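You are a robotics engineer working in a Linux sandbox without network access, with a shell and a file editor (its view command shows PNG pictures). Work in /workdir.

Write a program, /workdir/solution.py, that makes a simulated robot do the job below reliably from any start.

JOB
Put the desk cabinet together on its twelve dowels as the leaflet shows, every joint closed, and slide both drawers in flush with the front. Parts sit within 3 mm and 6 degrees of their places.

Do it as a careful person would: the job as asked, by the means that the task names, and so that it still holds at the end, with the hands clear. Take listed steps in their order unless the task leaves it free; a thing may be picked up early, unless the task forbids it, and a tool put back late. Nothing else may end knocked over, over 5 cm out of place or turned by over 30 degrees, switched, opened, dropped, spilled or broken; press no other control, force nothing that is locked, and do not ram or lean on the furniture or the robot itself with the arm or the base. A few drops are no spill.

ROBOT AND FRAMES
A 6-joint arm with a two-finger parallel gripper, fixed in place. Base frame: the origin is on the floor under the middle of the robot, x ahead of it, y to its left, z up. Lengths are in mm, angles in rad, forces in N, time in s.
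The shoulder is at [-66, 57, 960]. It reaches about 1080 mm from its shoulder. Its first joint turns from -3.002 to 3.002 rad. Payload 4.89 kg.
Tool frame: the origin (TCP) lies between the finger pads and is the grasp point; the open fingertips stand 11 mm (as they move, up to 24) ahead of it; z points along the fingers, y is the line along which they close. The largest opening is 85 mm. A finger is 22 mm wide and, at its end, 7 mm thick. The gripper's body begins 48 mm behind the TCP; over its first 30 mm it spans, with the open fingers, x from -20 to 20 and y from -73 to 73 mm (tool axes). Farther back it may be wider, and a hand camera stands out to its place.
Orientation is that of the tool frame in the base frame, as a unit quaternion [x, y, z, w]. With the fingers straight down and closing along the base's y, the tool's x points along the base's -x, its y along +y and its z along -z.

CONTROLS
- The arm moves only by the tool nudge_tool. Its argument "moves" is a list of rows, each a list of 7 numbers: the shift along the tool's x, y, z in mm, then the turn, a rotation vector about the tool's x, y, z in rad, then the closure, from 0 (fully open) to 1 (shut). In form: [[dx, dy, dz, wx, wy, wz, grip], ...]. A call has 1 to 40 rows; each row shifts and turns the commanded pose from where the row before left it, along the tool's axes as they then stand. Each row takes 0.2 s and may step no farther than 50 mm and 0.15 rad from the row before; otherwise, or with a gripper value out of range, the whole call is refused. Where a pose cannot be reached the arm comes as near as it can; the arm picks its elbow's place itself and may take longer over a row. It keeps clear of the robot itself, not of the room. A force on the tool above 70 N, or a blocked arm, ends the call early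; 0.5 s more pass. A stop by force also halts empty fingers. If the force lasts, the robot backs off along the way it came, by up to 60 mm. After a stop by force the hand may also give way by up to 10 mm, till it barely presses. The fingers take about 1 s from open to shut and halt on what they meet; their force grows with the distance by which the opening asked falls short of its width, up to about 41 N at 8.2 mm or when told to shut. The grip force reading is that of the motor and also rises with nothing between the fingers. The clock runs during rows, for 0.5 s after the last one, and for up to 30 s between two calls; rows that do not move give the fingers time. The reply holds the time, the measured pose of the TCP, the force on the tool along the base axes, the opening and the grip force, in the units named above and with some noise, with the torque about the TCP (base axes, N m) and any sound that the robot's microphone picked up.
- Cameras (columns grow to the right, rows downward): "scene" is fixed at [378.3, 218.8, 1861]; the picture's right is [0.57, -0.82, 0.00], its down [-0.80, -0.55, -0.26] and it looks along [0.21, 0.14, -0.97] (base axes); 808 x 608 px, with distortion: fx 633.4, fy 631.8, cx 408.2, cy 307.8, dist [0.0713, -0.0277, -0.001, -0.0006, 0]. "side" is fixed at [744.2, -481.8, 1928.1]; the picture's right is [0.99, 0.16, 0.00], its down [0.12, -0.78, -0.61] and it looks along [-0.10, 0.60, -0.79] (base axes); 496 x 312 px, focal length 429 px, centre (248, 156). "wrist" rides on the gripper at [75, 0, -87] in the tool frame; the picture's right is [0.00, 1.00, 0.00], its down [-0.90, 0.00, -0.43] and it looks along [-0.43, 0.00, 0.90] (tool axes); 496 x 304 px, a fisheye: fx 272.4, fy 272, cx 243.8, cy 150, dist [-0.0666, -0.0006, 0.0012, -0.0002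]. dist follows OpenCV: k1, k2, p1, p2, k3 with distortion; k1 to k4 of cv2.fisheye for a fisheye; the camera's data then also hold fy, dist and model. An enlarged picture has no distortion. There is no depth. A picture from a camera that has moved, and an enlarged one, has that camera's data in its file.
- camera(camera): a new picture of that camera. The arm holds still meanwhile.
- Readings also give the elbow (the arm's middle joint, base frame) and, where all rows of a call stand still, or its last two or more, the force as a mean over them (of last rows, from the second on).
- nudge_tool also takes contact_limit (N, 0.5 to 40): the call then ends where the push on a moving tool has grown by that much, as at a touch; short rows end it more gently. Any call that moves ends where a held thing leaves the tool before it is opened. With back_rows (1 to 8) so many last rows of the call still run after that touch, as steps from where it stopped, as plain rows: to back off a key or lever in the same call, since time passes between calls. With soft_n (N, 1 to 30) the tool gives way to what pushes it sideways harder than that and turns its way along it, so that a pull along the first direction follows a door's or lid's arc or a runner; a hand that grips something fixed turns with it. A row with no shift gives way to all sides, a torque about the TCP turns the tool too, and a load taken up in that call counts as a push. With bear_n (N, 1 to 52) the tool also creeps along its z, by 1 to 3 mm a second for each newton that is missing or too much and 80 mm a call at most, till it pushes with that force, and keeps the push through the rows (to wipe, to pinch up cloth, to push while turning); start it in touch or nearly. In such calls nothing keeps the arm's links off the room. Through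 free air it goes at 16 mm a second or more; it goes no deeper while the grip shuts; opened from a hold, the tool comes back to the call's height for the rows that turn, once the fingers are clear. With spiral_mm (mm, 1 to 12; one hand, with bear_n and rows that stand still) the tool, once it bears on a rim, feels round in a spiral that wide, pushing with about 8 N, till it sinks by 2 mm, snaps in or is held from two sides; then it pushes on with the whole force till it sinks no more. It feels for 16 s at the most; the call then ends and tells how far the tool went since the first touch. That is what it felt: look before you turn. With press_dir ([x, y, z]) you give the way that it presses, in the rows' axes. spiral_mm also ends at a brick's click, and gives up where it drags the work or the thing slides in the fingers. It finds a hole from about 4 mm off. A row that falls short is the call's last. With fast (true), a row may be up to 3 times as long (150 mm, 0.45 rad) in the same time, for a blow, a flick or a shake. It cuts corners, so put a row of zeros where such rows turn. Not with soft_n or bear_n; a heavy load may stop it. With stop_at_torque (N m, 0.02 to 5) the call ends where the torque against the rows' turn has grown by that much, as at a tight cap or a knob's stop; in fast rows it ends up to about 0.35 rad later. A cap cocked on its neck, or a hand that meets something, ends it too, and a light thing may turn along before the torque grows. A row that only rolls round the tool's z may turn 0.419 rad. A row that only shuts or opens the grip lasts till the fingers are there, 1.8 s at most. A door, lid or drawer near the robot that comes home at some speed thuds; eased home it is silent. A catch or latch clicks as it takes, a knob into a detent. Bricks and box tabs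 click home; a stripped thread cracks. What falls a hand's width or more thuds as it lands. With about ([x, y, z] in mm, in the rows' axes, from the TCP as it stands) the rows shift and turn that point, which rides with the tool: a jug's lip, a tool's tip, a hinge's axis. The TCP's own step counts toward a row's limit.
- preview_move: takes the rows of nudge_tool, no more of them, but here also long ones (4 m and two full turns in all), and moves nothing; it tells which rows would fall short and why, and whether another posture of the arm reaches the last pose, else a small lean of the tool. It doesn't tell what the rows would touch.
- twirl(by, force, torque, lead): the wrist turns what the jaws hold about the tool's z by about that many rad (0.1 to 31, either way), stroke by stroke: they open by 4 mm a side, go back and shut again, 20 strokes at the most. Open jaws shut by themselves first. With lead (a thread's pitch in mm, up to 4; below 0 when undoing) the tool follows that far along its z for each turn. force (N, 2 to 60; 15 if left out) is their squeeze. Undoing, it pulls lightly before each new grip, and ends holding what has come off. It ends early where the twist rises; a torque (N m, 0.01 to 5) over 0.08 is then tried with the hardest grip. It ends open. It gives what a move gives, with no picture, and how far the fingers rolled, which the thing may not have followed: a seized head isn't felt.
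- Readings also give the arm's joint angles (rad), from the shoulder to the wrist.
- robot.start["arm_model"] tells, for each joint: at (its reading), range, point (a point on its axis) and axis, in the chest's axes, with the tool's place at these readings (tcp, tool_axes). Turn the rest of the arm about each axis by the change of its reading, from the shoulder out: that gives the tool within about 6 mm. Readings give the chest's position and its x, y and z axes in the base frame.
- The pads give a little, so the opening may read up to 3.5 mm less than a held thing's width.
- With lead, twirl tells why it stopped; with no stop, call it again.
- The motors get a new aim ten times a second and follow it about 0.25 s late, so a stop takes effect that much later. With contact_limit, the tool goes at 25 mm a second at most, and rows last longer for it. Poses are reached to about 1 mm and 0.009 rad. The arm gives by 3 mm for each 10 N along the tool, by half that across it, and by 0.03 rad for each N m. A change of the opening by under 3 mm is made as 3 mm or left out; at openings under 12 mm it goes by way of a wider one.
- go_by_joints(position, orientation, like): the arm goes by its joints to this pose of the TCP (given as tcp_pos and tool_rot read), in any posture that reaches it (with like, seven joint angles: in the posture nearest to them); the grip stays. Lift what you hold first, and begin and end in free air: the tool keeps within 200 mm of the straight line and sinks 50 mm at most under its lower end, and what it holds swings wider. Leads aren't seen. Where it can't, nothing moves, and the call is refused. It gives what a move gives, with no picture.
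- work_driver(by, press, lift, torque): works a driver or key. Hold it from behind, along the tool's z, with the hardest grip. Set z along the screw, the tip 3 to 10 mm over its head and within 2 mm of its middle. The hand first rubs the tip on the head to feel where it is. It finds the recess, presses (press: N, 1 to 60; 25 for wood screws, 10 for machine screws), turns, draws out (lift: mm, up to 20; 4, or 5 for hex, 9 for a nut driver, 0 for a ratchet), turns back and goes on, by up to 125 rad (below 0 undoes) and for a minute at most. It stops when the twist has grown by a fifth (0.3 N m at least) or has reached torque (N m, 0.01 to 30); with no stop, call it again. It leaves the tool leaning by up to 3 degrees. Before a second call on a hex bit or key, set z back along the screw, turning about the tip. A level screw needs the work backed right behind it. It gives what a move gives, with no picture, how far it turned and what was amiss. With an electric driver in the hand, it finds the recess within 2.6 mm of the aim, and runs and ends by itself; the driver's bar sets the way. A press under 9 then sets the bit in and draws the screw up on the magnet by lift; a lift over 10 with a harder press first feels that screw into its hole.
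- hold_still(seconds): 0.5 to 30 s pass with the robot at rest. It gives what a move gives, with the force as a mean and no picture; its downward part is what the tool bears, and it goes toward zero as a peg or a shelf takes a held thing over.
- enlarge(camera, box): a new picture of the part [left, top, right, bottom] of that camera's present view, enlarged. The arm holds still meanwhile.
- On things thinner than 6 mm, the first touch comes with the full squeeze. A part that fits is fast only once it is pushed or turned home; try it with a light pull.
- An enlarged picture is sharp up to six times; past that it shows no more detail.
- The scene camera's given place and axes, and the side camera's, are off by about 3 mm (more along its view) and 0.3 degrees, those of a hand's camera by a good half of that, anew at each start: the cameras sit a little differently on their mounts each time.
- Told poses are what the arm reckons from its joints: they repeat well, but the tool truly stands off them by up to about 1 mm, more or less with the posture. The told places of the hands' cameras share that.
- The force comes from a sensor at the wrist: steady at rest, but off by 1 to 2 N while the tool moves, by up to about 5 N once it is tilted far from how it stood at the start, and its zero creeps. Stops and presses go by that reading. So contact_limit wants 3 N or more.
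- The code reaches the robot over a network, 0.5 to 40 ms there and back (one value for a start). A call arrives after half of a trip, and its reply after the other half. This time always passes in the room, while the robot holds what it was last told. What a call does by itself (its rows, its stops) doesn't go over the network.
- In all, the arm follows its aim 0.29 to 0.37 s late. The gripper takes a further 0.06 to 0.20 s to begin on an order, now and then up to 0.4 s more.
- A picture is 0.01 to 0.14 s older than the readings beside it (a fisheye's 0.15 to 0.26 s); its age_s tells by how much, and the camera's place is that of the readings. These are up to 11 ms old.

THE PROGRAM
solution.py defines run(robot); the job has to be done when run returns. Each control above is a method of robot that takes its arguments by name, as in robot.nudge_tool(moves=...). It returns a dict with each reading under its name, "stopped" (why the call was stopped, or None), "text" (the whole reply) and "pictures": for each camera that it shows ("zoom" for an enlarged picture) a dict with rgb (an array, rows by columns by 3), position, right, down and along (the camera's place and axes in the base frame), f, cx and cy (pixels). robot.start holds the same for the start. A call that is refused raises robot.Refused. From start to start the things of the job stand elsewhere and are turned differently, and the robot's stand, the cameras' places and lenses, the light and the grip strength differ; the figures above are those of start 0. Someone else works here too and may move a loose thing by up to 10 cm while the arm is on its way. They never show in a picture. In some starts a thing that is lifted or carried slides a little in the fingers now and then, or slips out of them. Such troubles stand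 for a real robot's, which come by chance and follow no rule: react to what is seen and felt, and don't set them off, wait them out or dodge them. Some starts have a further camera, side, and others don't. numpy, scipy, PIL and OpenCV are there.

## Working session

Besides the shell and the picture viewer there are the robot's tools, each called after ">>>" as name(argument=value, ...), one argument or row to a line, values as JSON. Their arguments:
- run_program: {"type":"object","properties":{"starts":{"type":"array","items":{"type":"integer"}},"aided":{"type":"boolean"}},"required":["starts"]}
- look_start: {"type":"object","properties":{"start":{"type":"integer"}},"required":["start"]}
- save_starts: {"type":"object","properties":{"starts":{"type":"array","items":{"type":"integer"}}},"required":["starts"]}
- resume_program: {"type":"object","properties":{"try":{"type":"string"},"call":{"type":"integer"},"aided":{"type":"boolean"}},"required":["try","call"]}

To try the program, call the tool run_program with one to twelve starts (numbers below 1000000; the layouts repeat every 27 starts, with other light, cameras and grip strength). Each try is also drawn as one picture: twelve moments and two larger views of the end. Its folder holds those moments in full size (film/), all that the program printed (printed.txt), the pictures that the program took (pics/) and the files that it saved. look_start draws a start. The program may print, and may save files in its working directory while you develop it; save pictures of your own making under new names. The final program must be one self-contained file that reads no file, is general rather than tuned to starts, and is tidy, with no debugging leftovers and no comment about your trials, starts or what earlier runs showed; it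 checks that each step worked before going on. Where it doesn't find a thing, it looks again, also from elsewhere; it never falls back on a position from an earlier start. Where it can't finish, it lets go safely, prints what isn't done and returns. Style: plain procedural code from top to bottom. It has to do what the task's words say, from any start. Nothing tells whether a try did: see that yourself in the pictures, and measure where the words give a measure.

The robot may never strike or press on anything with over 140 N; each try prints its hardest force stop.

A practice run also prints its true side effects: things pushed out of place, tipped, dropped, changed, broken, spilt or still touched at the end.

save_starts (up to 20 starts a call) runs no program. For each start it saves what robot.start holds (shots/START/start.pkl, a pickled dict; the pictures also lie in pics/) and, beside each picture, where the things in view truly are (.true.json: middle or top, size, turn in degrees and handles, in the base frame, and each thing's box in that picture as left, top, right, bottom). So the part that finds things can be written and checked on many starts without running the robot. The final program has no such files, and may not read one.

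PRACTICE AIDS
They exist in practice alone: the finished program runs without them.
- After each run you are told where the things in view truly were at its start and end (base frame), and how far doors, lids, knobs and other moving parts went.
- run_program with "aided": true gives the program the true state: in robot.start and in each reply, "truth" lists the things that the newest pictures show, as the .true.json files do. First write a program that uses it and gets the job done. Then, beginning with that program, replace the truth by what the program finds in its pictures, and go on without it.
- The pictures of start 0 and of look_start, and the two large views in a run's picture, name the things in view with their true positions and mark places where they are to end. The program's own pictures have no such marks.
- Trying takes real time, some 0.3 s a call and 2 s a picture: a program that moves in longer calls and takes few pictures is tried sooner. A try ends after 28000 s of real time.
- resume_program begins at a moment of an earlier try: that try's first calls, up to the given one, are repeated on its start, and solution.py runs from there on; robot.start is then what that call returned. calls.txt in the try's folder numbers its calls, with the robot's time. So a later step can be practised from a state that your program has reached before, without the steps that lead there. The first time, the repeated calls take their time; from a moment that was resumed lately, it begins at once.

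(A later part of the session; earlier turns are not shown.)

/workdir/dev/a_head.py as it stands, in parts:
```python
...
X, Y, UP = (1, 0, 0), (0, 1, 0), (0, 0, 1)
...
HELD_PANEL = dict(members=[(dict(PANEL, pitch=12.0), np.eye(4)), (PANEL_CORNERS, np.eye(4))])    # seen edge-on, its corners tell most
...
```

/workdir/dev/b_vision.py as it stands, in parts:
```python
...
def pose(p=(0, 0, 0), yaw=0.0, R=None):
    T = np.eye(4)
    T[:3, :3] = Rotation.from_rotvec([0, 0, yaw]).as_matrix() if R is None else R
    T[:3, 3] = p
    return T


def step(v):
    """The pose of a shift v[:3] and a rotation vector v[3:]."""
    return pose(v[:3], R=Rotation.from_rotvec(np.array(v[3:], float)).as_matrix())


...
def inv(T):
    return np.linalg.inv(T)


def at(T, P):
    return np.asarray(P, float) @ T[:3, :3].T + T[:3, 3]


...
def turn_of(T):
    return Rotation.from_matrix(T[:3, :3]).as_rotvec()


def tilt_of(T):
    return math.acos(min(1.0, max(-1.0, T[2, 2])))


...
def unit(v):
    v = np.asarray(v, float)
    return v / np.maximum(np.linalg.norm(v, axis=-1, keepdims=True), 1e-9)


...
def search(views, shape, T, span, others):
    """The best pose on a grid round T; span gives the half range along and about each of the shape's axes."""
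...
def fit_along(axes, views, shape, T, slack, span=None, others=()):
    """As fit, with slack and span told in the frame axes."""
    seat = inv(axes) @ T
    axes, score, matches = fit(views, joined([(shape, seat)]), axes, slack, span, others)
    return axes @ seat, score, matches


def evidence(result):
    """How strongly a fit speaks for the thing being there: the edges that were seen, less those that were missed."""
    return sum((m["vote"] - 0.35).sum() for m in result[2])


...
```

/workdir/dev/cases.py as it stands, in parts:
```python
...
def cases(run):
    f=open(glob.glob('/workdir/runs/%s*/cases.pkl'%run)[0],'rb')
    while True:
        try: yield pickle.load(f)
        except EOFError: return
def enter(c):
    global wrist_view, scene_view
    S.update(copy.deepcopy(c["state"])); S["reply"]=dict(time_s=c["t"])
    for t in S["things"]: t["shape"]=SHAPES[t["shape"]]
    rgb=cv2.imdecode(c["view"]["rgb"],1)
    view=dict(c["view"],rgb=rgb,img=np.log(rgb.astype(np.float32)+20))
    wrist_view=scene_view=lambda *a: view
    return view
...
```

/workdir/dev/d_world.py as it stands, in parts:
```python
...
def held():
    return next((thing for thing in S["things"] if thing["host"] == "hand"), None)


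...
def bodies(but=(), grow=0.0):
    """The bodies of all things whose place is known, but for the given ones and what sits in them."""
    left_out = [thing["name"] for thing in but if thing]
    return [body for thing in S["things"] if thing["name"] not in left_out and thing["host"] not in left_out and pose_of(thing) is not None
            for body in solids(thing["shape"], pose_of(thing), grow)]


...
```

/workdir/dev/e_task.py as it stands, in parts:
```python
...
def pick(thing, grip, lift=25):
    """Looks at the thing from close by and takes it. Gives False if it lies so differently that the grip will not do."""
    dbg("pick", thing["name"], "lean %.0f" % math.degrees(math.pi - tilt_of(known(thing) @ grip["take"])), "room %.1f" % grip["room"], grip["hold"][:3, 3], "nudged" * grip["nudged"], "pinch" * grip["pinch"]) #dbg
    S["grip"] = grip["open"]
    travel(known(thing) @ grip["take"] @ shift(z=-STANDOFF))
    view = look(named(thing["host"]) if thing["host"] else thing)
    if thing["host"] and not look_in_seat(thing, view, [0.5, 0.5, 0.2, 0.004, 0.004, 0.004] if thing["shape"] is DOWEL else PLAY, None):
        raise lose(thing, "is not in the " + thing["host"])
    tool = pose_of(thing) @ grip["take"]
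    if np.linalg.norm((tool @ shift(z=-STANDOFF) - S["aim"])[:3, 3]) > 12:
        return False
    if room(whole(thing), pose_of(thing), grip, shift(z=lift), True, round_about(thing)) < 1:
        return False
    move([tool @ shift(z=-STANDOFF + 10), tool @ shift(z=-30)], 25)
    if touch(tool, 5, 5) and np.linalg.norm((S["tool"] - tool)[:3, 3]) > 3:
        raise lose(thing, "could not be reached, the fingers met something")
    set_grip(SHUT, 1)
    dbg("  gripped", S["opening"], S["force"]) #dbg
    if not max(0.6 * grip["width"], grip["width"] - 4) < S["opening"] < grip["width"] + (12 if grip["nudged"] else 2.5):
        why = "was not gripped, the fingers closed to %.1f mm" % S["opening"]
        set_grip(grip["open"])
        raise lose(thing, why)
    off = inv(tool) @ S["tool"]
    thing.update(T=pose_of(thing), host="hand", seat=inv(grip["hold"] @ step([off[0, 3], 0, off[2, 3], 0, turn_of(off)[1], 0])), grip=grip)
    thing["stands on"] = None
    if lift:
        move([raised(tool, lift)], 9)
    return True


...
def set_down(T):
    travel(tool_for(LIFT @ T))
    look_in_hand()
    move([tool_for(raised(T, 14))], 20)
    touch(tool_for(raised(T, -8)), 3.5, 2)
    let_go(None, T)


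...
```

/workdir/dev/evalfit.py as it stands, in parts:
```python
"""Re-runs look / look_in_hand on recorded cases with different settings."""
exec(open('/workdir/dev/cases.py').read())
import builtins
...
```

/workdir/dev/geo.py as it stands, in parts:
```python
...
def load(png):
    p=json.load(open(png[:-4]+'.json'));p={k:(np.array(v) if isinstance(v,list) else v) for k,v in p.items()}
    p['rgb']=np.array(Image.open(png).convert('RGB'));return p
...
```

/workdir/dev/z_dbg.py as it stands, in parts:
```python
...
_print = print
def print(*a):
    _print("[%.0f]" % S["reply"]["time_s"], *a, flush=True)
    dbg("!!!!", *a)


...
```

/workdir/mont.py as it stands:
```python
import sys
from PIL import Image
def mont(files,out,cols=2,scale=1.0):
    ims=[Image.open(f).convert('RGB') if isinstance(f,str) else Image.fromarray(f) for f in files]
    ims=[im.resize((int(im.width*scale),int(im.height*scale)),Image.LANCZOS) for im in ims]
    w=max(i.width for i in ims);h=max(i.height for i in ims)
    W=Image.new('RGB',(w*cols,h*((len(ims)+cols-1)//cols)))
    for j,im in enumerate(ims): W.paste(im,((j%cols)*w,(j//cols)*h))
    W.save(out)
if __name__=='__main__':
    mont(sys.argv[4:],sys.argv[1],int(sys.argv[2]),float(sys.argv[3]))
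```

View /workdir/pics/a.png

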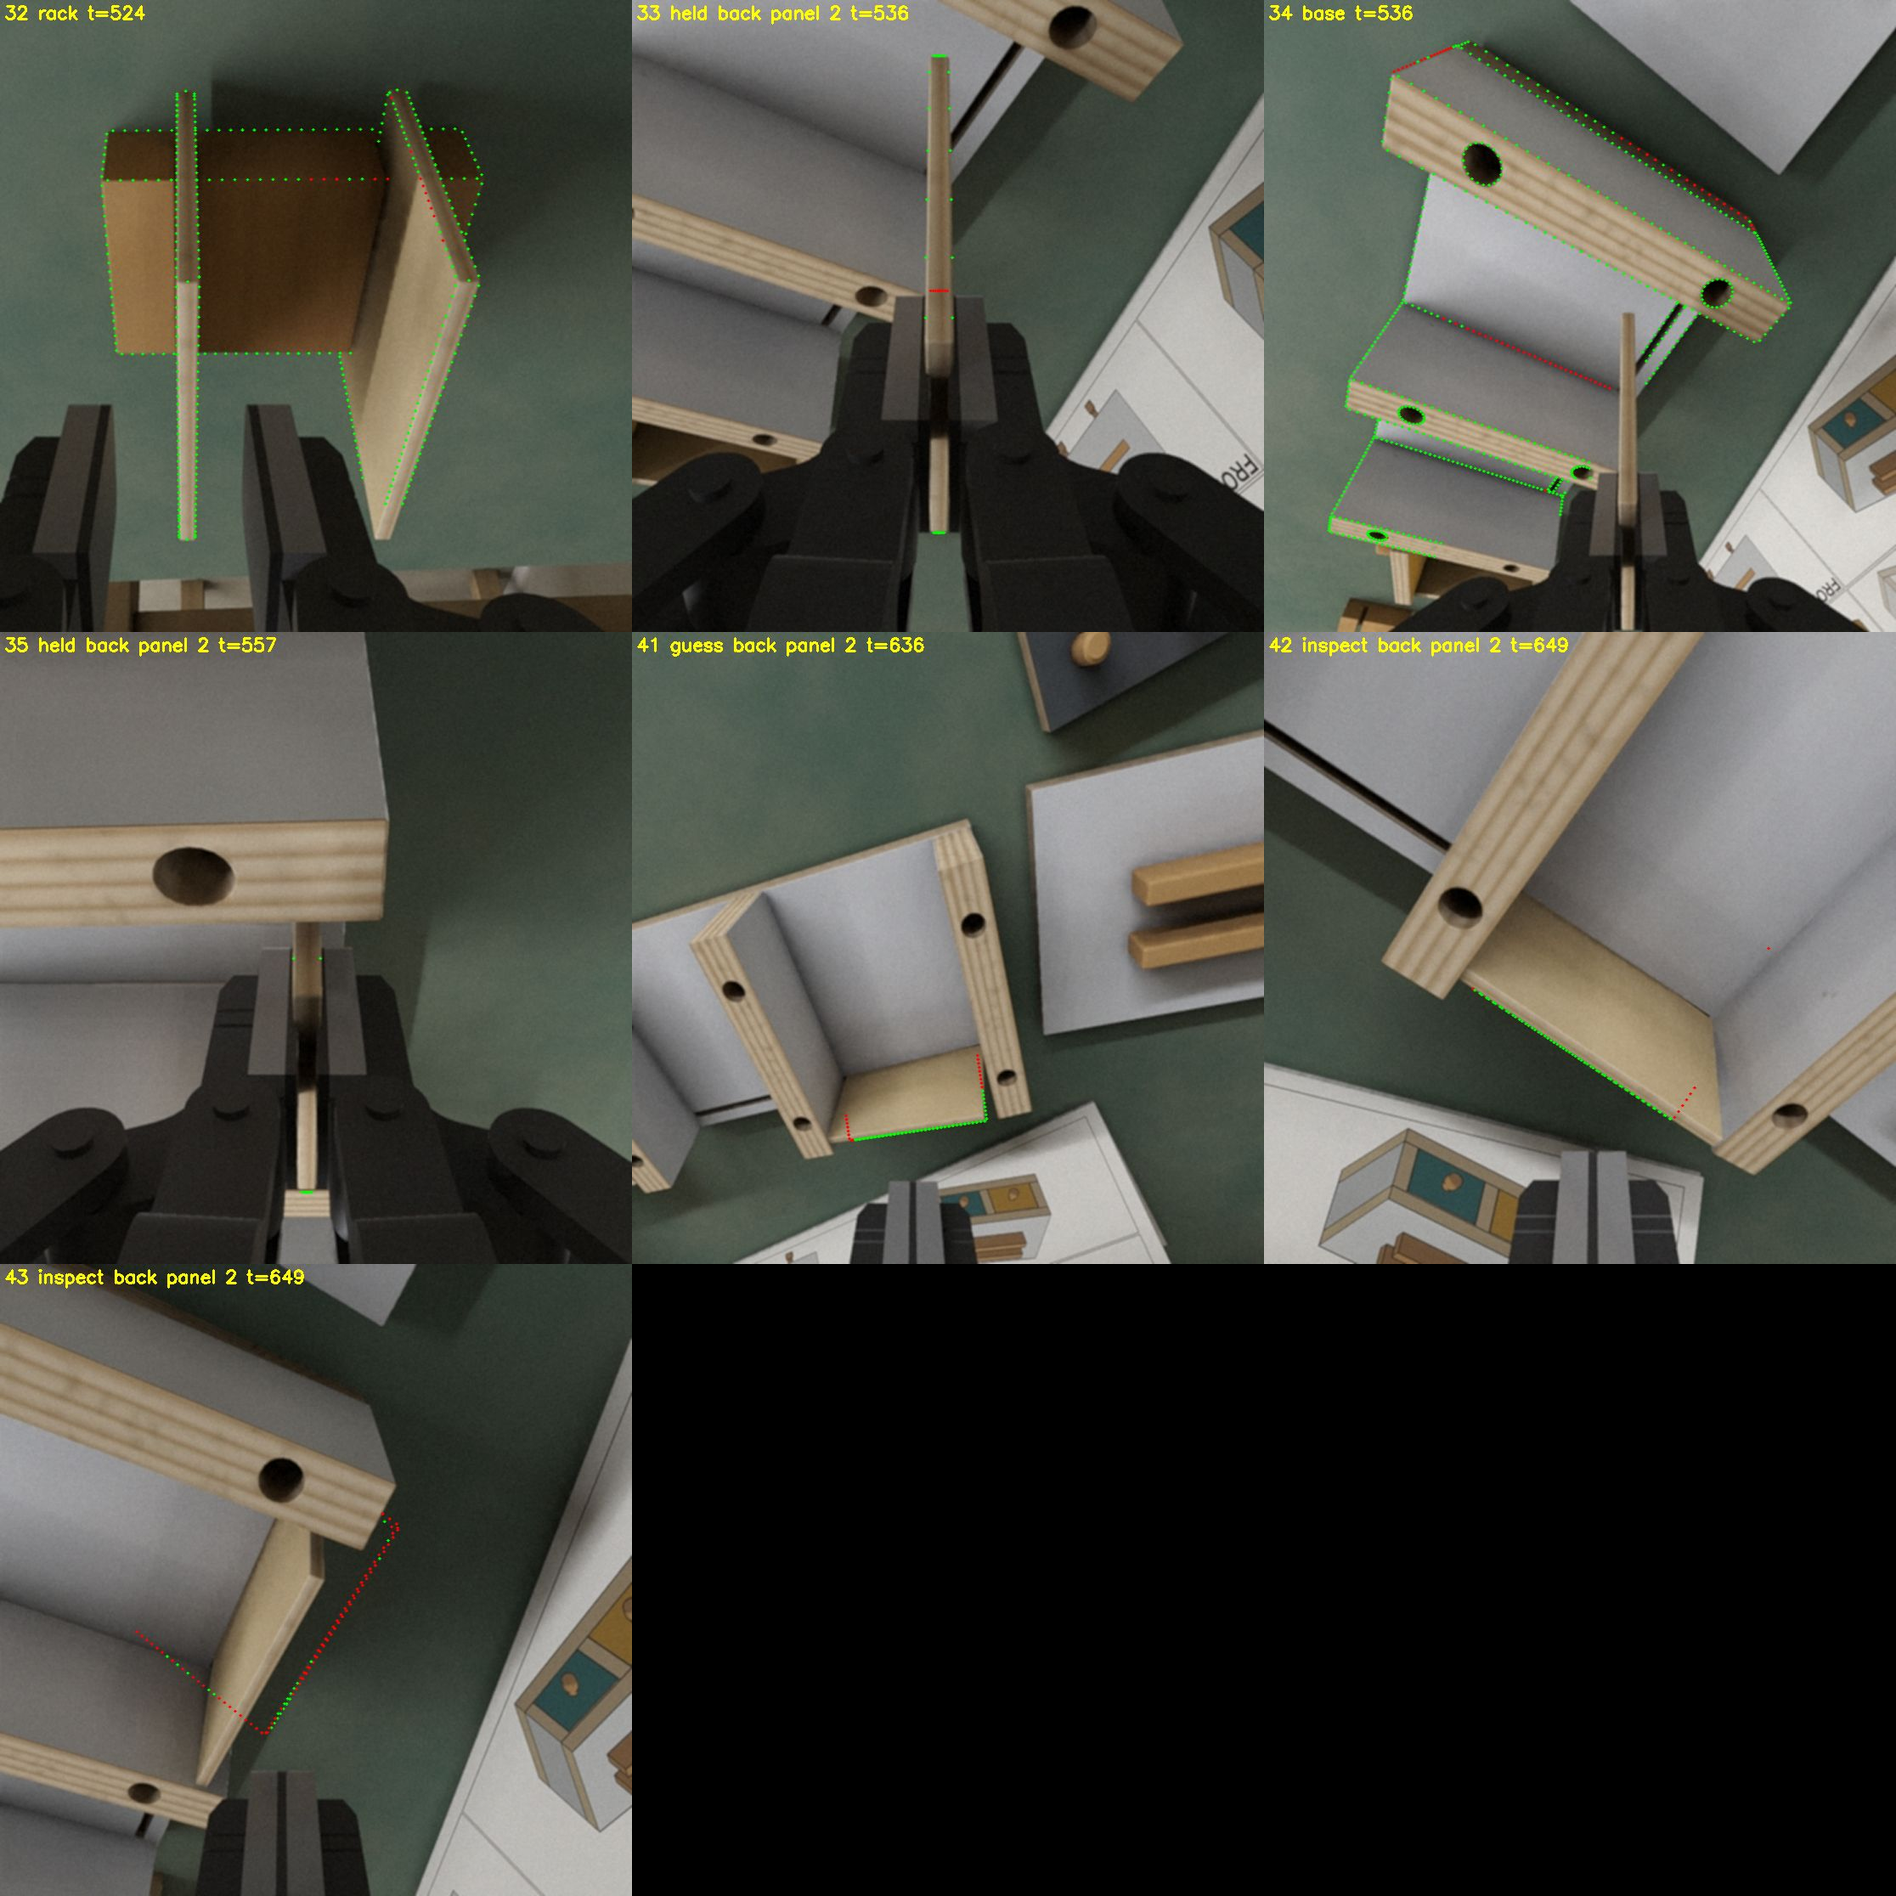

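```bash
cd /workdir && awk '/=== step 12/,/=== step 14/' runs/023_start9/log.txt | cut -c1-230 | head -90; echo ------; grep -n -B14 -A14 "force" runs/023_start12/log.txt | cut -c1-260 | grep -B14 -A14 "stopped.*70\|above 70\|force on the tool" | head -60
```

```text
[423] === step 12 back panel (-54.0,) real 523 cpu 22
[423] pick back panel 2 lean 0 room 7.9 [ 0.   0.  68.9]  
[427]   look rack [ 0.9 -1.2 -0.3] -2 0.92
[427]   look rack [ 0.9 -1.2 -0.3] -2 0.92
[427]   seat back panel 2 [0.1 0.2 0. ] [ 0.1 -0.7 -1.2] 0.96
[432]   gripped 3.9 [ 0.8 -1.   0. ]
[446]   in hand back panel 2 [-0.1 -0.  -0.3] [ 0.  -0.2 -0.2] 0.89
[446]   look base [-0.3  0.3 -1. ] 0 0.8
[446]   look base [-0.3  0.3 -1. ] 0 0.8
[446]   seat upright 1 [-0.1  0.1 -0.1] [-4.5 -0.3  2.3] 0.83
[446]   seat upright 3 [-0.9 -1.   0.2] [-5.7 -0.2  0.1] 0.76
[461]   lowered 8.0 [-0.7  0.1]
[464]        press 5.49 [0.7 2.8 1.6]
[465]        press 2.59 [0.4 2.1 3.2]
[467]        press -0.11 [0.6 1.7 3.3]
[475]   touch -0.35
[477]        press -0.55 [-0.7  0.9 18.6]
[478]   pressed -0.35
[479] === step 13 back panel (54.0,) real 629 cpu 23
[479] pick back panel 1 lean 0 room 7.9 [ 0.   0.  68.9]  
[492]   look rack [-0.4  0.1 -0.4] -5 0.95
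[492]   seat back panel 1 [0.1 0.1 0. ] [-0.  -0.7 -0.4] 0.97
[497]   gripped 3.9 [ 0.5 -0.8  0. ]
[511]   in hand back panel 1 [0.  0.2 0.1] [ 0.9 13.  -0.7] 0.5
[511]   in hand back panel 1 [-0.3 -0.   6.8] [-0.1 -1.  -0.3] 0.81
[511]   in hand back panel 1 [-0.3 -0.   6.8] [-0.1 -1.  -0.3] 0.81
[511]   look base [-0.1 -0.2  0.1] -3 0.76
[511]   look base [-0.1 -0.2  0.1] -3 0.76
[511]   look base [-0.1 -0.2  0.1] -3 0.76
[511]   seat upright 3 [ 0.2  0.9 -0.1] [2.  0.1 1.1] 0.87
[511]   seat upright 2 [ 0.4 -0.3  0.1] [-1.2 -0.4 -4.4] 0.81
[528]   lowered 0.3 [-0.   0.3]
[535]   touch -0.25
[537]        press -6.45 [1.1 0.1 8.1]
[538]   pressed -6.25
[539] !!!! back panel: the back panel 1 is not in its place
[550]   check leaflet [-1.7 -1.4 -2.4] 0.98
[550]   check top [ 0.   0.1 -0.5] 0.93
[550]   check base [-0.1 -0.1 -1.9] 0.8
[550]   check drawer 1 [-2.2  0.1 -1.9] 0.94
[550]   check drawer 2 [-2.1 -0.8 -2.3] 0.92
[550]   check dowel block [-0.8 -0.9 -1. ] 0.9
[550]   check rack [-0.7  1.   0.1] 0.99
[552]     guess back panel 1 [557.5 426.8 798.3] [-73.1  -6.8  67.9] 0.81 0.81 56
[552]     guess back panel 1 [556.6 435.3 773.4] [ 0.2 -6.3 99.8] 0.84 0.6 44
[552]     guess back panel 1 [558.  421.7 810.5] [-0.7 -6.3 99.8] 0.65 0.65 39
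[568]     inspected back panel 1 [561.7 425.9 786.3] [  0.1 -15.   98.9] 0.73 0.68 [-1, 65, 65, 42, -49, 37]
[579]     inspected back panel 1 [549.6 267.2 792.4] [  1.3 -18.9  98.2] 0.48 0.48 [38, 38, -11, -11, -10, -10]
[583]     guess back panel 1 [403.5 401.6 802. ] [-97.  -24.    4.2] 0.8 0.8 54
[583]     guess back panel 1 [403.5 401.6 802. ] [-97.  -24.    4.2] 0.8 0.8 54
[583]     guess back panel 1 [402.4 408.7 784.8] [ -0.5 -23.9  97.1] 0.7 0.7 44
[596]     inspected back panel 1 [394.8 393.7 824. ] [-95.6 -29.1  -3.9] 0.52 0.52 [52, 52, 44, 44]
[607]     inspected back panel 1 [542.5 340.2 713.1] [ 3.7 96.6 25.7] 0.38 0.38 [-26, -26, -29, -29, 9, 9]
[613]     guess back panel 1 [302.6 496.9 795.7] [-70.8   0.2  70.6] 0.63 0.63 55
[613]     guess back panel 1 [302.6 496.9 795.7] [-70.8   0.2  70.6] 0.63 0.63 55
[613]     guess back panel 1 [304.  494.3 789.8] [-52.3   0.1  85.2] 0.58 0.58 45
[613]     guess back panel 1 [210.2 600.3 792.3] [47.9 -0.7 87.8] 0.63 0.63 30
[613]     guess back panel 1 [210.2 600.3 792.3] [47.9 -0.7 87.8] 0.63 0.63 30
[613]     guess back panel 1 [228.  587.3 770.8] [ -2.4   1.  100. ] 0.58 0.58 30
[613]     guess back panel 1 [277.  829.  765.1] [  1.6  83.2 -55.5] 0.51 0.51 22
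[613]     guess back panel 1 [277.  829.  765.1] [  1.6  83.2 -55.5] 0.51 0.51 22
[613]     guess back panel 1 [350.  980.7 795.2] [-90.3  -1.9  42.8] 0.4 0.4 10
[613]     guess back panel 1 [559.6 267.7 774.4] [  2.  -23.   97.3] 0.74 0.74 42
[613]     guess back panel 1 [559.6 267.7 774.4] [  2.  -23.   97.3] 0.74 0.74 42
[613]     guess back panel 1 [450.6 362.5 784.5] [25.7  0.5 96.6] 0.65 0.65 33
[613]     guess back panel 1 [562.1 409.8 801. ] [-99.8  -6.3  -2.8] 0.87 0.87 63
[613]     guess back panel 1 [561.3 416.7 782.7] [-99.8  -6.2  -2.1] 0.87 0.85 62
[613]     guess back panel 1 [560.5 416.8 794.4] [-73.   -6.2  68.1] 0.83 0.83 58
[613]     guess back panel 1 [800.9  15.7 774.6] [ -0.8   0.6 100. ] 0.68 0.68 35
[613]     guess back panel 1 [800.9  15.7 774.6] [ -0.8   0.6 100. ] 0.68 0.68 35
[613]     guess back panel 1 [788.7  27.8 774.5] [ -0.8   0.8 100. ] 0.68 0.68 35
[613]     guess back panel 1 [925.  291.5 766.1] [37.5 92.6  4.4] 0.6 0.6 36
[613]     guess back panel 1 [925.  291.5 766.1] [37.5 92.6  4.4] 0.6 0.6 36
[613]     guess back panel 1 [925.  291.4 766.3] [-38.5  92.2  -4.6] 0.6 0.6 35
[613]     guess back panel 1 [679.3 762.7 772.8] [-0.5 51.9 85.5] 0.45 0.45 10
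[613]     guess back panel 1 [679.3 762.7 772.8] [-0.5 51.9 85.5] 0.45 0.45 10
[613]     guess back panel 1 [1014.6  156.8  758.8] [-5.2 93.5 35.1] 0.71 0.71 49
[613]     guess back panel 1 [1014.6  156.8  758.8] [-5.2 93.5 35.1] 0.71 0.71 49
[613]     guess back panel 1 [923.4 -93.9 774.6] [  2.  -25.   96.8] 0.63 0.63 30
[613]     guess back panel 1 [1014.3  156.6  759.9] [-4.8 93.6 34.8] 0.71 0.71 49
[613]     guess back panel 1 [1014.3  156.6  759.9] [-4.8 93.6 34.8] 0.71 0.71 49
[613]     guess back panel 1 [1013.2  156.   763.5] [-6.5 92.2 38.1] 0.71 0.71 48
[700]     inspected back panel 1 [556.4 416.9 786.2] [-0.5  7.5 99.7] 0.8 0.71 [52, 52, -9, -10, 58, 59, 71, 89]
[700] pick back panel 1 lean 4 room 7.9 [ 0.   0.  68.9]  
[706]   look back panel 1 [0.  0.3 0.1] 3 0.95
[711]   gripped 3.9 [-0.7 -0.7 -0.4]
[715]   in hand back panel 1 [-0.2  0.  -1. ] [ 0.1 -5.6 -0.1] 0.83
[715]   in hand back panel 1 [-0.   0.  -2.2] [ 0.2 -7.9 -0. ] 0.87
[715]   in hand back panel 1 [-0.   0.  -2.1] [ 0.2 -7.7 -0. ] 0.87
[715]   look base [ 0.1 -0.1  0.2] 3 0.81
------
162-[411]   touch 0.12
163-[413]        press -0.08 [-1.3 -1.5 20.5]
164-[414]   pressed 0.12
165-[415] === step 13 back panel (54.0,) real 491 cpu 21
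166-[415] pick back panel 1 lean 40 room 7.9 [15.3  0.  71.3]  
167-[422]   look rack [-0.9  0.3 -0.3] 3 0.95
168-[422]   seat back panel 1 [ 0.2  0.1 -0. ] [-0.1 -0.4 -0.6] 0.97
169-[427]   gripped 3.9 [0.9 0.6 0.1]
170-[438]   in hand back panel 1 [ 0.   0.6 -0.3] [0.6 8.  3. ] 0.9
171-[438]   look base [ 0.  -0.4 -0.1] 2 0.82
172-[438]   look base [ 0.  -0.4 -0.1] 2 0.82
173-[438]   seat upright 1 [ 0. -0.  0.] [-0.  0. -0.] 0.0
174-[438]   seat upright 3 [-0.   0.2 -0.1] [1.9 2.  0.3] 0.93
175-[454]   lowered 0.1 [ 0.1 -0.8]
176:[463]      mv {'contact_limit': 4} p [732.2 306.8 843.6] F [-0.2  0.2  0.4] M [-0.02, -0.02, -0.01] w 0.0 stops so far: 1, the hardest at 70 N / stopped in row 7: the force on the tool passed its limit at 70 N (the readings are from after the stop); the co
177-[463]   touch 0.12
178-[465]      mv {} p [732.6 306.5 843.2] F [-0.3  0.4 17.1] M [0.03, -0.1, -0.01] w 0.0 stops so far: 1, the hardest at 70 N
179-[465]        press -0.08 [-0.1  0.2 16.7]
180-[466]      mv {} p [732.4 306.5 843.6] F [-0.2  0.2  0.9] M [-0.01, -0.06, -0.02] w 0.0 stops so far: 1, the hardest at 70 N
181-[466]   pressed 0.12
182-[467]      mv {} p [732.4 306.5 855.7] F [-0.3  0.3 -0.2] M [-0.03, -0.04, -0.03] w 0.0 stops so far: 1, the hardest at 70 N
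183-[467] === step 14 upper dowel (-108.0, -40.0, True) real 565 cpu 21
184-[467] pick dowel 6 lean 0 room 5.6 [ 0.  0. 41.]  
185-[473]      mv {} p [530.5 362.1 863.9] F [0.4 0.  0.1] M [0.0, 0.06, -0.01] w 26.9 stops so far: 1, the hardest at 70 N
186-[475]      mv {} p [530.6 363.2 841.8] F [-0.1  0.1  0.5] M [-0.03, -0.01, -0.02] w 26.9 stops so far: 1, the hardest at 70 N
187-[475]   look dowel block [ 0.  -0.1  0.6] 0 0.77
188-[475]   look dowel block [ 0.  -0.1  0.6] 0 0.77
189-[475]   look dowel block [ 0.  -0.1  0.6] 0 0.77
190-[475]   seat dowel 6 [-0.2 -0.3  0.1] [ 0.7 -0.2 -0. ] 0.74
```

```bash
cd /workdir && for r in 9 10; do echo "#### $r"; awk '/=== step 22/,/=== step 23/' runs/023_start$r/log.txt | cut -c1-200 | grep -v "look base\|check \|seat upright\|seat top" | head -100; done
```

```text
#### 9
[1157] === step 22 drawer (54.0,) real 1788 cpu 125
[1169]   base alone [ 0.2 -0.  -0.1] -1 0.87
[1176] move teal drawer from [1018.9  159.6  740.4] to [900.  220.  740.4] [0. 0. 1.] None
[1176] pick teal drawer lean 10 room 8.0 [-41.2   6.2  52.6]  
[1188]   look teal drawer [-0.4 -1.4 -1.3] -16 0.47
[1188]   look teal drawer [-1.3 -1.4 -0.5] -2 0.88
[1193]   gripped 6.0 [ 1.   1.2 -0.2]
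[1198]   in hand teal drawer [-0.2 -0.3 -0.3] [4.3 3.7 4.1] 0.89
[1204] pick teal drawer lean 0 room 3.4 [  0.  -51.5  68. ]  
[1212]   look teal drawer [ 0.   0.5 -0.3] -5 0.94
[1216]   gripped 12.0 [ 0.  -0.3 -0.2]
[1223]   in hand teal drawer [-0.1 -0.1 -0.1] [-0.8  5.3  2.2] 0.88
[1226]   drawer depth 1.4 [ 0.9 -1.5 -1.7]
[1228]   in hand teal drawer [ 0.  0. -0.] [ 1.1  0.  -0.6] 0.88
[1231]   drawer depth 2.0 [ 1.  -0.1 -1.8]
[1232]   in hand teal drawer [ 0. -0. -0.] [ 0.7  0.1 -0.2] 0.88
[1236]   drawer depth 1.9 [ 1.1 -0.5 -1.7]
[1237]   in hand teal drawer [ 0. -0.  0.] [ 0.7 -0.4  0.5] 0.88
[1241]   drawer depth 2.3 [ 1.9  0.2 -1.7]
[1243]   in hand teal drawer [-0.  0. -0.] [0.7 0.3 0.3] 0.89
[1246]   drawer depth 1.7 [ 1.1 -0.5 -1.8]
[1248]   in hand teal drawer [ 0. -0. -0.] [ 0.3  0.  -0.2] 0.89
[1251]   drawer depth 0.3 [-0.2 -0.9 -2.2]
[1252]   in hand teal drawer [-0.  0.  0.] [-0.1 -0.1  1.2] 0.89
[1256]   drawer depth 2.2 [ 0.5 -0.9 -2.7]
[1258] !!!! drawer: the teal drawer did not go into its bay
[1262]   in hand teal drawer [-0.   0.   0.1] [-0.3  0.5 -1.6] 0.89
[1276]   in hand teal drawer [1.5 0.1 0.8] [ -8.6 -11.3  -1.2] 0.68
[1276]   in hand teal drawer [ 0.  -0.   5.4] [ 7.2 -3.2  0.7] 0.9
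[1280]   drawer depth -0.9 [ 0.7 -0.8 -2.1]
[1281]   in hand teal drawer [-0.  0.  0.] [0.1 0.2 0.4] 0.9
[1284]   drawer depth -1.5 [ 0.1 -0.3 -1.4]
[1286]   in hand teal drawer [-0.  0.  0.] [0.1 0.1 0.8] 0.89
[1294]   drawer depth 77.5 [ 0.5 -1.2 -2.6]
[1305]   base alone [ 0.1 -0.6 -0.2] -7 0.78
[1305]   seat teal drawer [ 0.6  3.1 -0.4] [ 5.1 -0.3  3. ] 0.78
[1305]   proud 34.71
[1323]   base alone [-0.1 -0.1 -0.2] -2 0.81
[1323]   seat teal drawer [ 0.3  0.  -0.6] [10.4 -0.5 -3.5] 0.88
[1323]   proud 3.64
[1332]   base alone [-0.1 -0.  -0.2] -1 0.71
[1332]   seat teal drawer [ 0.2 -0.8 -0.4] [ 4.2 -1.2 -1.2] 0.91
[1332]   proud 0.84
[1332] === step 23 put the rack back () real 2082 cpu 135
#### 10
[874] === step 22 drawer (54.0,) real 1395 cpu 32
[877]   base alone [ 0.2 -0.1 -0.1] -1 0.9
[886] move teal drawer from [1028.2  338.5  739.7] to [860.  360.  739.7] [0. 0. 1.] None
[886] pick teal drawer lean 30 room 8.0 [ 12.  -51.5  64.8]  
[900]   look teal drawer [-1.6 -0.3 -0.3] 0 0.98
[904]   gripped 11.9 [1.6 0.7 0.6]
[919]   in hand teal drawer [-0.2 -0.1  0.2] [-2.1 -3.6  2.4] 0.98
[926] pick teal drawer lean 10 room 3.8 [  4.2 -51.5  70.6]  
[936]   look teal drawer [ 0.2 -0.5 -0.2] 0 0.93
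[941]   gripped 11.9 [0.2 0.  0.9]
[947]   in hand teal drawer [ 0.1 -0.1 -0.2] [ 1.2  0.3 -0.1] 0.91
[950]   drawer depth 1.6 [ 0.5  0.2 -1. ]
[952]   in hand teal drawer [ 0.  -0.  -0.1] [-0.8 -0.3  0.1] 0.91
[955]   drawer depth 2.1 [ 0.4  1.  -0.9]
[957]   in hand teal drawer [ 0.  0. -0.] [-0.6 -0.1 -0. ] 0.92
[960]   drawer depth 1.5 [ 0.9  0.7 -1.1]
[962]   in hand teal drawer [ 0. -0. -0.] [-0.6  0.1 -0.5] 0.91
[965]   drawer depth 2.4 [ 0.4  0.8 -1. ]
[967]   in hand teal drawer [ 0. -0.  0.] [-0.3 -0.3  0.2] 0.91
[970]   drawer depth -0.1 [ 0.4  0.8 -0.7]
[972]   in hand teal drawer [-0. -0. -0.] [-1.9  0.  -0.9] 0.91
[976]   drawer depth 1.9 [ 0.3  0.6 -0.5]
[977]   in hand teal drawer [ 0. -0. -0.] [-0.2 -0.   0.4] 0.91
[980]   drawer depth -1.1 [ 0.6  1.  -0.8]
[982] !!!! drawer: the teal drawer did not go into its bay
[986]   in hand teal drawer [ 0. -0. -0.] [-0.5  0.1 -0.5] 0.92
[998]   in hand teal drawer [ 0. -0. -0.] [-0.7 -0.3  0.2] 0.92
[1001]   drawer depth 3.0 [ 0.5  1.4 -1. ]
[1003]   in hand teal drawer [-0.  0.  0.] [-0.   0.2  0.3] 0.91
[1006]   drawer depth 2.7 [ 0.4  0.4 -0.7]
[1008]   in hand teal drawer [-0.  0.  0.] [-0.1 -0.1 -0. ] 0.91
[1017]   drawer depth 77.8 [ 0.9  0.6 -1.2]
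[1028]   base alone [ 0.  -0.3 -0. ] -5 0.9
[1028]   seat teal drawer [ 0.1  0.7 -0.3] [  3.    2.1 -21. ] 0.86
[1028]   proud 36.77
[1037]   base alone [-0.3  0.  -0.1] -2 0.89
[1037]   seat teal drawer [-0.2 -0.  -0.5] [ 8.4 -1.6 17.1] 0.91
[1037]   proud 3.89
[1046]   base alone [ 0.  -0.1 -0.1] 1 0.87
[1046]   seat teal drawer [-0.1 -0.3 -0.1] [ 1.7 -0.1 -3.1] 0.95
[1046]   proud -0.03
[1046] === step 23 put the rack back () real 1711 cpu 38
```

```bash
cd /workdir && cat dev/cases.py; grep -h "70 N (the" runs/023_start12/log.txt runs/022_start6/log.txt | cut -c1-420; grep -B6 -A6 "70 N (the" runs/022_start6/log.txt | cut -c1-200; grep -n "stops so far" runs/023_start12/calls.txt | head -3; for r in runs/02[123]_*; do grep -H -B3 -A3 "in hand" $r/log.txt | grep "in hand\|pick" > /dev/null; done; python3 - <<'E'
import glob,re
for f in sorted(glob.glob('/workdir/runs/02[123]_*/log.txt')):
    pick=None; grp={}
    for l in open(f):
        if ' pick ' in l: pick=l.strip()
        m=re.match(r'\[(\d+)\]\s+in hand (.*?) \[(.*?)\] \[(.*?)\] ([\d.]+)',l)
        if m: grp.setdefault((m[1],m[2],pick),[]).append(([float(x) for x in m[3].split()],[float(x) for x in m[4].split()],float(m[5])))
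    for k,v in grp.items():
        b=max(v,key=lambda x:x[2])
        if max(abs(x) for x in b[0])>2 or abs(b[1][1])>30 or b[2]<0.7: print(f.split('/')[3],k[0],k[1],re.search(r'lean \d+',k[2])[0],v)
E
```

```text
"""Offline access to recorded pictures with the program's state."""
import glob, sys, copy
exec(compile(open('/workdir/solution.py').read(),'/workdir/solution.py','exec'))
sys.path.insert(0,'/workdir')
from mont import mont
S["reply"]=dict(time_s=0)
def cases(run):
    f=open(glob.glob('/workdir/runs/%s*/cases.pkl'%run)[0],'rb')
    while True:
        try: yield pickle.load(f)
        except EOFError: return
def enter(c):
    global wrist_view, scene_view
    S.update(copy.deepcopy(c["state"])); S["reply"]=dict(time_s=c["t"])
    for t in S["things"]: t["shape"]=SHAPES[t["shape"]]
    rgb=cv2.imdecode(c["view"]["rgb"],1)
    view=dict(c["view"],rgb=rgb,img=np.log(rgb.astype(np.float32)+20))
    wrist_view=scene_view=lambda *a: view
    return view
SHOWN=[]
def dbg_fit(name,view,items,others=()):
    im=cv2.resize(view["rgb"],None,fx=1.5,fy=1.5,interpolation=cv2.INTER_CUBIC)
    for shape,T in items:
        p=edge_profiles(view,shape,T,others,2)
        if p:
            w,v=nearest_edge(p,offsets(p,T),1.2)
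            for q,x in zip(p["uv"],v): cv2.circle(im,tuple(int(a) for a in np.round(((q+0.5)*1.5-0.5)*8)),9,(0,255,0) if x>0.4 else (255,0,0),-1,cv2.LINE_AA,3)
    cv2.putText(im,"%s t=%.0f"%(name,S["reply"]["time_s"]),(5,22),0,0.7,(255,255,0),2)
    SHOWN.append(im)
[463]      mv {'contact_limit': 4} p [732.2 306.8 843.6] F [-0.2  0.2  0.4] M [-0.02, -0.02, -0.01] w 0.0 stops so far: 1, the hardest at 70 N / stopped in row 7: the force on the tool passed its limit at 70 N (the readings are from after the stop); the commanded pose is now the measured one
[332]      mv {} p [654.5 558.1 804.2] F [-0.2 -0.5  2.7] M [-0.05, 0.08, 0.02] w 0.0 stops so far: 1, the hardest at 70 N / stopped in row 3: the force on the tool passed its limit at 70 N (the readings are from after the stop); the commanded pose is now the measured one
[332] !!!! lower dowel: the arm stopped in row 3: the force on the tool passed its limit at 70 N (the readings are from after the stop); the commanded pose is now the measured one
[318]   lowered 0.6 [-0.1 -0.2]
[324]   touch 6.96
[327]        press 6.66 [-1.7  0.5 19.1]
[329]        press 6.06 [-2.9 -3.  36.4]
[330]        press 3.56 [-4.7 -4.8 42.7]
[332]        press 3.16 [-5.4 -6.  47.6]
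[332]      mv {} p [654.5 558.1 804.2] F [-0.2 -0.5  2.7] M [-0.05, 0.08, 0.02] w 0.0 stops so far: 1, the hardest at 70 N / stopped in row 3: the force on the tool passed its limit at 70 N (the readi
[332] !!!! lower dowel: the arm stopped in row 3: the force on the tool passed its limit at 70 N (the readings are from after the stop); the commanded pose is now the measured one
[337]      mv {'contact_limit': 15} p [655.1 558.7 837.4] F [-0.3  0.5 -0.9] M [-0.09, -0.03, 0.01] w 0.0 stops so far: 1, the hardest at 70 N
[341]      mv {} p [  64.4  517.8 1007. ] F [ 0.7  0.7 -1. ] M [-0.1, 0.13, 0.01] w 0.0 stops so far: 1, the hardest at 70 N
[343]      mv {} p [  64.6  517.8 1007.8] F [ 0.7  0.3 -0.7] M [-0.04, 0.13, 0.0] w 0.0 stops so far: 1, the hardest at 70 N
[343]   check leaflet [-1.1  0.2 -1.6] 0.99
[343]   check top [ 0.  -0.  -2.2] 0.87
[343]   check base [-1.7  0.5 -1.7] 0.87
021_start1 287 dowel 6 lean 60 [([-0.0, 0.2, -0.2], [-1.0, -2.3, -0.4], 0.44), ([0.1, 0.2, 3.7], [-1.0, -110.5, -0.5], 0.81)]
021_start1 534 back panel 1 lean 10 [([-0.0, -0.0, -0.0], [-0.0, 11.0, -0.1], 0.57), ([-0.1, -0.0, -1.5], [-0.0, -80.6, -0.0], 0.91)]
021_start1 551 back panel 1 lean 10 [([0.0, 0.0, 0.1], [-1.5, -9.6, 0.5], 0.61), ([0.2, 0.0, 6.1], [-0.6, 83.1, 0.5], 0.88)]
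021_start1 745 dowel 8 lean 50 [([-0.0, 0.1, 0.0], [-0.3, -4.2, -0.1], 0.75), ([-0.2, 0.1, 5.1], [-0.5, -211.3, -0.2], 0.82)]
022_start2 414 upright 3 lean 40 [([0.1, -0.0, -0.0], [1.7, 4.0, -0.0], 0.37), ([-2.0, -0.0, 4.1], [1.6, 106.6, -0.3], 0.35), ([2.7, -0.2, 19.3], [6.4, 0.3, 0.0], 0.9)]
022_start2 1066 teal drawer lean 0 [([-0.6, 0.0, 0.1], [19.5, 45.7, 4.5], 0.51), ([-0.0, -0.0, 7.1], [7.6, 2.2, 0.4], 0.95)]
022_start5 1332 teal drawer lean 0 [([0.1, 0.2, 0.5], [4.0, 16.6, 2.1], 0.44), ([-0.2, 0.3, 6.0], [6.3, -0.3, -2.7], 0.95)]
022_start6 81 dowel 12 lean 10 [([-0.0, -0.2, -0.1], [0.0, -1.1, 0.1], 0.84), ([-0.0, -0.1, 0.8], [0.0, -191.8, 0.0], 0.95)]
022_start6 911 top lean 10 [([-0.3, -0.0, -0.7], [3.4, 39.7, -2.6], 0.81), ([-0.4, -0.0, -0.6], [3.5, 41.8, -2.6], 0.81)]
023_start0 110 dowel 9 lean 40 [([-0.1, 0.0, 0.3], [0.0, -10.1, -0.0], 0.75), ([-0.0, 0.0, 1.1], [-0.0, -58.2, -0.0], 0.87)]
023_start10 429 back panel 2 lean 0 [([0.0, -0.0, -0.1], [-0.0, 13.4, -0.1], 0.49), ([0.0, -0.1, 3.9], [-0.2, -2.5, -0.1], 0.98)]
023_start11 864 yellow drawer lean 0 [([1.4, -0.3, 0.7], [-10.5, -3.7, -4.9], 0.7), ([0.3, -0.4, 4.0], [2.4, 2.5, -2.7], 0.93)]
023_start12 627 dowel 2 lean 0 [([0.0, 0.6, 0.5], [-0.1, -1.7, 0.0], 0.64), ([0.0, 0.6, 0.6], [-0.4, -2.7, 0.0], 0.64), ([-0.0, -0.0, 0.5], [-0.1, 41.5, 0.0], 0.43)]
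023_start13 536 back panel 2 lean 20 [([0.0, -0.1, 0.3], [-0.6, 11.4, -0.2], 0.36), ([-0.1, -0.0, 7.3], [-1.3, -12.3, -0.3], 0.65), ([-0.0, -0.1, 1.3], [-0.8, 89.9, -0.1], 0.7)]
023_start13 557 back panel 2 lean 20 [([-0.0, 0.0, -0.1], [-0.0, 7.2, 0.1], 0.54), ([-0.0, 0.0, 23.8], [-0.0, -20.0, -0.0], 0.0), ([0.0, 0.0, 1.4], [0.0, -32.9, 0.0], 0.92)]
023_start9 511 back panel 1 lean 0 [([0.0, 0.2, 0.1], [0.9, 13.0, -0.7], 0.5), ([-0.3, -0.0, 6.8], [-0.1, -1.0, -0.3], 0.81), ([-0.3, -0.0, 6.8], [-0.1, -1.0, -0.3], 0.81)]
023_start9 715 back panel 1 lean 4 [([-0.2, 0.0, -1.0], [0.1, -5.6, -0.1], 0.83), ([-0.0, 0.0, -2.2], [0.2, -7.9, -0.0], 0.87), ([-0.0, 0.0, -2.1], [0.2, -7.7, -0.0], 0.87)]
023_start9 1082 yellow drawer lean 0 [([0.6, -0.0, 0.5], [3.7, -1.7, 2.8], 0.7), ([-0.3, -0.1, 3.2], [4.1, 4.0, 1.3], 0.9)]
023_start9 1276 teal drawer lean 0 [([1.5, 0.1, 0.8], [-8.6, -11.3, -1.2], 0.68), ([0.0, -0.0, 5.4], [7.2, -3.2, 0.7], 0.9)]
```

```bash
cd /workdir/dev && cat > /tmp/p3.py <<'E'
exec(open('/workdir/dev/cases.py').read())
for run in sorted(glob.glob('/workdir/runs/02[123]_*')):
  run=run.split('/')[-1]
  f=open('/workdir/runs/%s/cases.pkl'%run,'rb')
  while True:
    try: c=pickle.load(f)
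    except EOFError: break
    if c["caller"]!="look_in_hand" or "panel" not in c["name"]: continue
    view=enter(c); thing=held()
    if thing["grip"]["width"]>10: continue
    T,closing=view["tool"]@thing["seat"],view["tool"][:3,1]
    level=unit(np.cross(UP,closing))
    pads=pose(at(view["tool"],(0,0,12)),R=np.stack([level,closing,np.cross(level,closing)],1))
    res=[]
    for x in np.arange(-9,9.1,3):
      for z in np.arange(-2,21,3):
        for a in np.arange(-0.3,0.31,0.1):
            T0=pads@step([x,0,z,0,a,0])@inv(pads)@T
            if abs(x)>3.1 or abs(a)>0.15: continue
            r=fit_along(pads,[view],HELD_PANEL,T0,[2,0.3,2,0.004,0.05,0.004],(1.5,0,1.5,0,0.05,0),bodies([thing]))
            d=inv(pads)@r[0]@inv(T)@pads
            res.append((round(r[1],2),round(evidence(r),1),d[:3,3].round(1).tolist(),round(1000*turn_of(d)[1])))
    res.sort(reverse=True,key=lambda r:r[1])
    out=[]
    for r in res:
        if all(abs(r[3]-o[3])>15 or np.abs(np.subtract(r[2],o[2])).max()>1 for o in out): out.append(r)
    _print(run,round(c["t"]),"lean %.0f"%math.degrees(math.pi-tilt_of(view["tool"])),"toolz",(inv(pads)@view["tool"])[:3,2].round(2).tolist(),out[:3],flush=True)
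E
timeout 550 python3 /tmp/p3.py
```

```text
021_start1 472 lean 0 toolz [-0.0, 0.0, 1.0] [(0.96, np.float64(20.8), [-0.3, -0.0, -0.1], -1), (0.78, np.float64(16.2), [-3.1, 0.0, -0.4], 62), (0.84, np.float64(15.7), [1.7, -0.0, -0.2], -41)]
021_start1 515 lean 10 toolz [-0.17, -0.0, 0.99] [(0.91, np.float64(22.3), [-0.3, -0.0, -0.2], 1), (0.81, np.float64(18.5), [-3.4, 0.0, -3.0], 107), (0.79, np.float64(17.6), [-3.6, 0.1, 6.2], 26)]
021_start1 534 lean 10 toolz [-0.18, -0.0, 0.98] [(0.96, np.float64(12.8), [-0.5, -0.0, 4.3], 8), (0.95, np.float64(12.5), [0.8, -0.0, 3.0], 21), (0.94, np.float64(12.5), [2.0, -0.0, 1.9], 32)]
021_start1 551 lean 6 toolz [-0.1, -0.0, 1.0] [(0.93, np.float64(23.2), [0.4, 0.0, 5.8], 84), (0.8, np.float64(18.0), [-1.6, 0.1, 10.9], 103), (0.79, np.float64(17.8), [-2.6, 0.1, 13.5], 112)]
022_start2 472 lean 0 toolz [0.0, -0.0, 1.0] [(0.93, np.float64(15.2), [-0.0, -0.2, 0.6], 2), (0.93, np.float64(15.1), [0.4, -0.2, -0.9], -1), (0.75, np.float64(13.7), [-3.3, -0.1, 11.9], 24)]
022_start2 514 lean 0 toolz [0.0, -0.0, 1.0] [(0.81, np.float64(15.5), [-2.1, -0.1, 6.9], 14), (0.93, np.float64(15.1), [-0.4, -0.2, 1.0], 2), (0.93, np.float64(15.0), [0.1, -0.2, -0.7], -1)]
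022_start3 475 lean 10 toolz [-0.17, 0.0, 0.98] [(0.94, np.float64(23.7), [0.4, -0.3, -0.7], -3), (0.8, np.float64(18.8), [2.7, -0.3, 0.5], -62), (0.79, np.float64(17.7), [1.8, -0.3, 0.1], -40)]
022_start3 520 lean 10 toolz [-0.17, 0.0, 0.99] [(0.92, np.float64(22.6), [0.2, -0.3, -0.5], 0), (0.9, np.float64(21.9), [1.1, -0.3, -2.2], -7), (0.79, np.float64(17.8), [-2.1, -0.3, 4.2], 18)]
022_start5 414 lean 0 toolz [0.0, -0.0, 1.0] [(0.92, np.float64(14.9), [-1.3, 0.1, 2.5], 4), (0.92, np.float64(14.3), [-0.2, 0.0, -1.6], -4), (0.92, np.float64(13.7), [-0.8, 0.1, 0.4], 0)]
022_start5 770 lean 40 toolz [-0.64, -0.0, 0.77] [(0.9, np.float64(19.8), [-0.1, 0.1, 1.2], 2), (0.88, np.float64(18.2), [-1.9, 0.1, 1.4], 142), (0.81, np.float64(16.4), [2.3, 0.1, -2.2], 64)]
022_start6 571 lean 0 toolz [-0.01, 0.0, 1.0] [(0.88, np.float64(13.8), [-0.1, -0.5, 0.3], 1), (0.86, np.float64(13.2), [0.4, -0.5, -1.6], -3), (0.74, np.float64(12.8), [-3.7, -0.4, 12.1], 26)]
022_start6 620 lean 0 toolz [-0.01, 0.0, 1.0] [(0.93, np.float64(19.0), [0.0, -0.6, -0.2], 0), (0.72, np.float64(14.2), [-4.3, -0.5, -0.7], 96), (0.9, np.float64(14.2), [0.4, -0.6, -1.4], -2)]
023_start0 564 lean 0 toolz [0.0, -0.0, 1.0] [(0.94, np.float64(15.2), [-1.2, 0.1, 2.2], 7), (0.93, np.float64(15.1), [-0.2, 0.1, -1.4], 0), (0.93, np.float64(14.0), [-0.6, 0.1, 0.0], 3)]
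023_start0 616 lean 0 toolz [0.0, -0.0, 1.0] [(0.94, np.float64(15.3), [-0.4, 0.1, 0.1], 5), (0.93, np.float64(15.1), [0.1, 0.1, -1.7], 2), (0.71, np.float64(11.5), [-2.2, 0.1, 6.4], 18)]
023_start10 429 lean 0 toolz [0.01, 0.0, 1.0] [(0.98, np.float64(19.5), [0.1, -0.1, 3.9], -2), (0.75, np.float64(15.6), [-0.8, -0.1, 20.0], 154), (0.75, np.float64(15.5), [-4.2, -0.1, 3.7], 91)]
023_start10 472 lean 0 toolz [-0.0, -0.0, 1.0] [(0.96, np.float64(20.8), [0.2, -0.1, -0.1], -2), (0.76, np.float64(15.3), [-3.2, -0.1, -0.4], 73), (0.7, np.float64(14.7), [0.6, -0.2, 9.8], 131)]
023_start11 401 lean 0 toolz [0.01, 0.0, 1.0] [(0.89, np.float64(17.9), [0.8, -0.4, -1.2], -4), (0.89, np.float64(17.7), [0.4, -0.4, 0.3], -1), (0.82, np.float64(15.6), [-1.6, -0.4, 7.1], 13)]
023_start11 454 lean 0 toolz [0.0, 0.0, 1.0] [(0.91, np.float64(18.4), [0.3, -0.4, -0.3], -2), (0.73, np.float64(14.2), [-2.4, -0.4, -0.6], 57), (0.72, np.float64(14.2), [-3.9, -0.4, -0.9], 93)]
023_start12 387 lean 10 toolz [-0.17, 0.0, 0.98] [(0.82, np.float64(18.3), [-6.0, 0.6, 8.4], 51), (0.9, np.float64(17.0), [-1.6, 0.7, 1.8], 16), (0.89, np.float64(16.9), [-2.4, 0.7, 3.9], 14)]
023_start12 438 lean 40 toolz [0.65, -0.0, 0.76] [(0.8, np.float64(9.8), [1.8, 0.6, 6.9], 124), (0.8, np.float64(9.4), [2.4, 0.6, 6.0], 51), (0.75, np.float64(9.3), [5.0, 0.6, 13.9], 136)]
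023_start13 536 lean 20 toolz [-0.34, 0.0, 0.94] [(0.92, np.float64(22.2), [-1.1, -0.1, 2.0], 86), (0.91, np.float64(20.6), [-0.9, -0.0, -1.7], 144), (0.77, np.float64(16.4), [-0.2, -0.0, 9.8], -55)]
023_start13 557 lean 20 toolz [-0.34, 0.0, 0.94] [(0.97, np.float64(12.5), [4.4, 0.0, -0.7], -25), (0.97, np.float64(6.9), [3.0, 0.0, -2.3], -82), (0.95, np.float64(6.6), [1.5, 0.0, -1.1], -93)]
023_start4 458 lean 0 toolz [0.01, 0.0, 1.0] [(0.97, np.float64(20.3), [0.0, -0.3, -0.7], 2), (0.81, np.float64(14.2), [-1.8, -0.1, 5.9], 15), (0.76, np.float64(13.5), [-0.8, -0.2, 2.2], 7)]
023_start4 516 lean 0 toolz [0.01, -0.0, 1.0] [(0.95, np.float64(19.9), [0.5, -0.3, -0.8], 2), (0.76, np.float64(13.5), [-3.5, -0.2, 13.6], 30), (0.78, np.float64(13.4), [-1.5, -0.2, 6.4], 16)]
023_start7 375 lean 10 toolz [-0.17, 0.0, 0.98] [(0.91, np.float64(22.4), [0.1, 0.1, 0.1], -2), (0.79, np.float64(17.7), [-2.4, 0.1, -2.1], 82), (0.78, np.float64(17.4), [-1.0, 0.1, -0.7], 31)]
023_start7 420 lean 10 toolz [-0.17, -0.0, 0.98] [(0.89, np.float64(21.8), [-0.1, 0.1, 0.1], -1), (0.8, np.float64(17.8), [2.1, 0.0, 1.4], -63), (0.77, np.float64(16.8), [-2.7, 0.0, -2.4], 90)]
023_start8 373 lean 0 toolz [0.0, -0.0, 1.0] [(0.84, np.float64(15.1), [-1.8, -0.2, 7.0], 13), (0.93, np.float64(14.0), [0.5, -0.3, -1.6], -4), (0.93, np.float64(14.0), [0.0, -0.3, 0.1], 0)]
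023_start8 423 lean 0 toolz [0.0, -0.0, 1.0] [(0.79, np.float64(13.8), [-1.5, -0.3, 6.4], 10), (0.92, np.float64(13.7), [-0.0, -0.3, 1.0], 0), (0.9, np.float64(13.1), [0.6, -0.3, -1.3], -4)]
023_start9 446 lean 0 toolz [0.0, -0.0, 1.0] [(0.81, np.float64(14.6), [-2.1, -0.1, 6.8], 13), (0.91, np.float64(14.4), [-0.9, -0.1, 2.4], 5), (0.89, np.float64(14.1), [0.1, -0.0, -1.1], -2)]
023_start9 511 lean 0 toolz [-0.0, -0.0, 1.0] [(0.93, np.float64(18.4), [-0.6, -0.0, 7.2], -2), (0.71, np.float64(13.8), [-4.4, 0.0, 7.3], 79), (0.78, np.float64(13.8), [-2.7, -0.1, 15.1], 12)]
023_start9 715 lean 0 toolz [0.0, 0.0, 1.0] [(0.87, np.float64(13.6), [-0.2, 0.0, -1.4], -7), (0.87, np.float64(13.6), [-1.0, -0.0, 1.2], -1), (0.75, np.float64(12.7), [-2.6, -0.1, 6.8], 10)]
```

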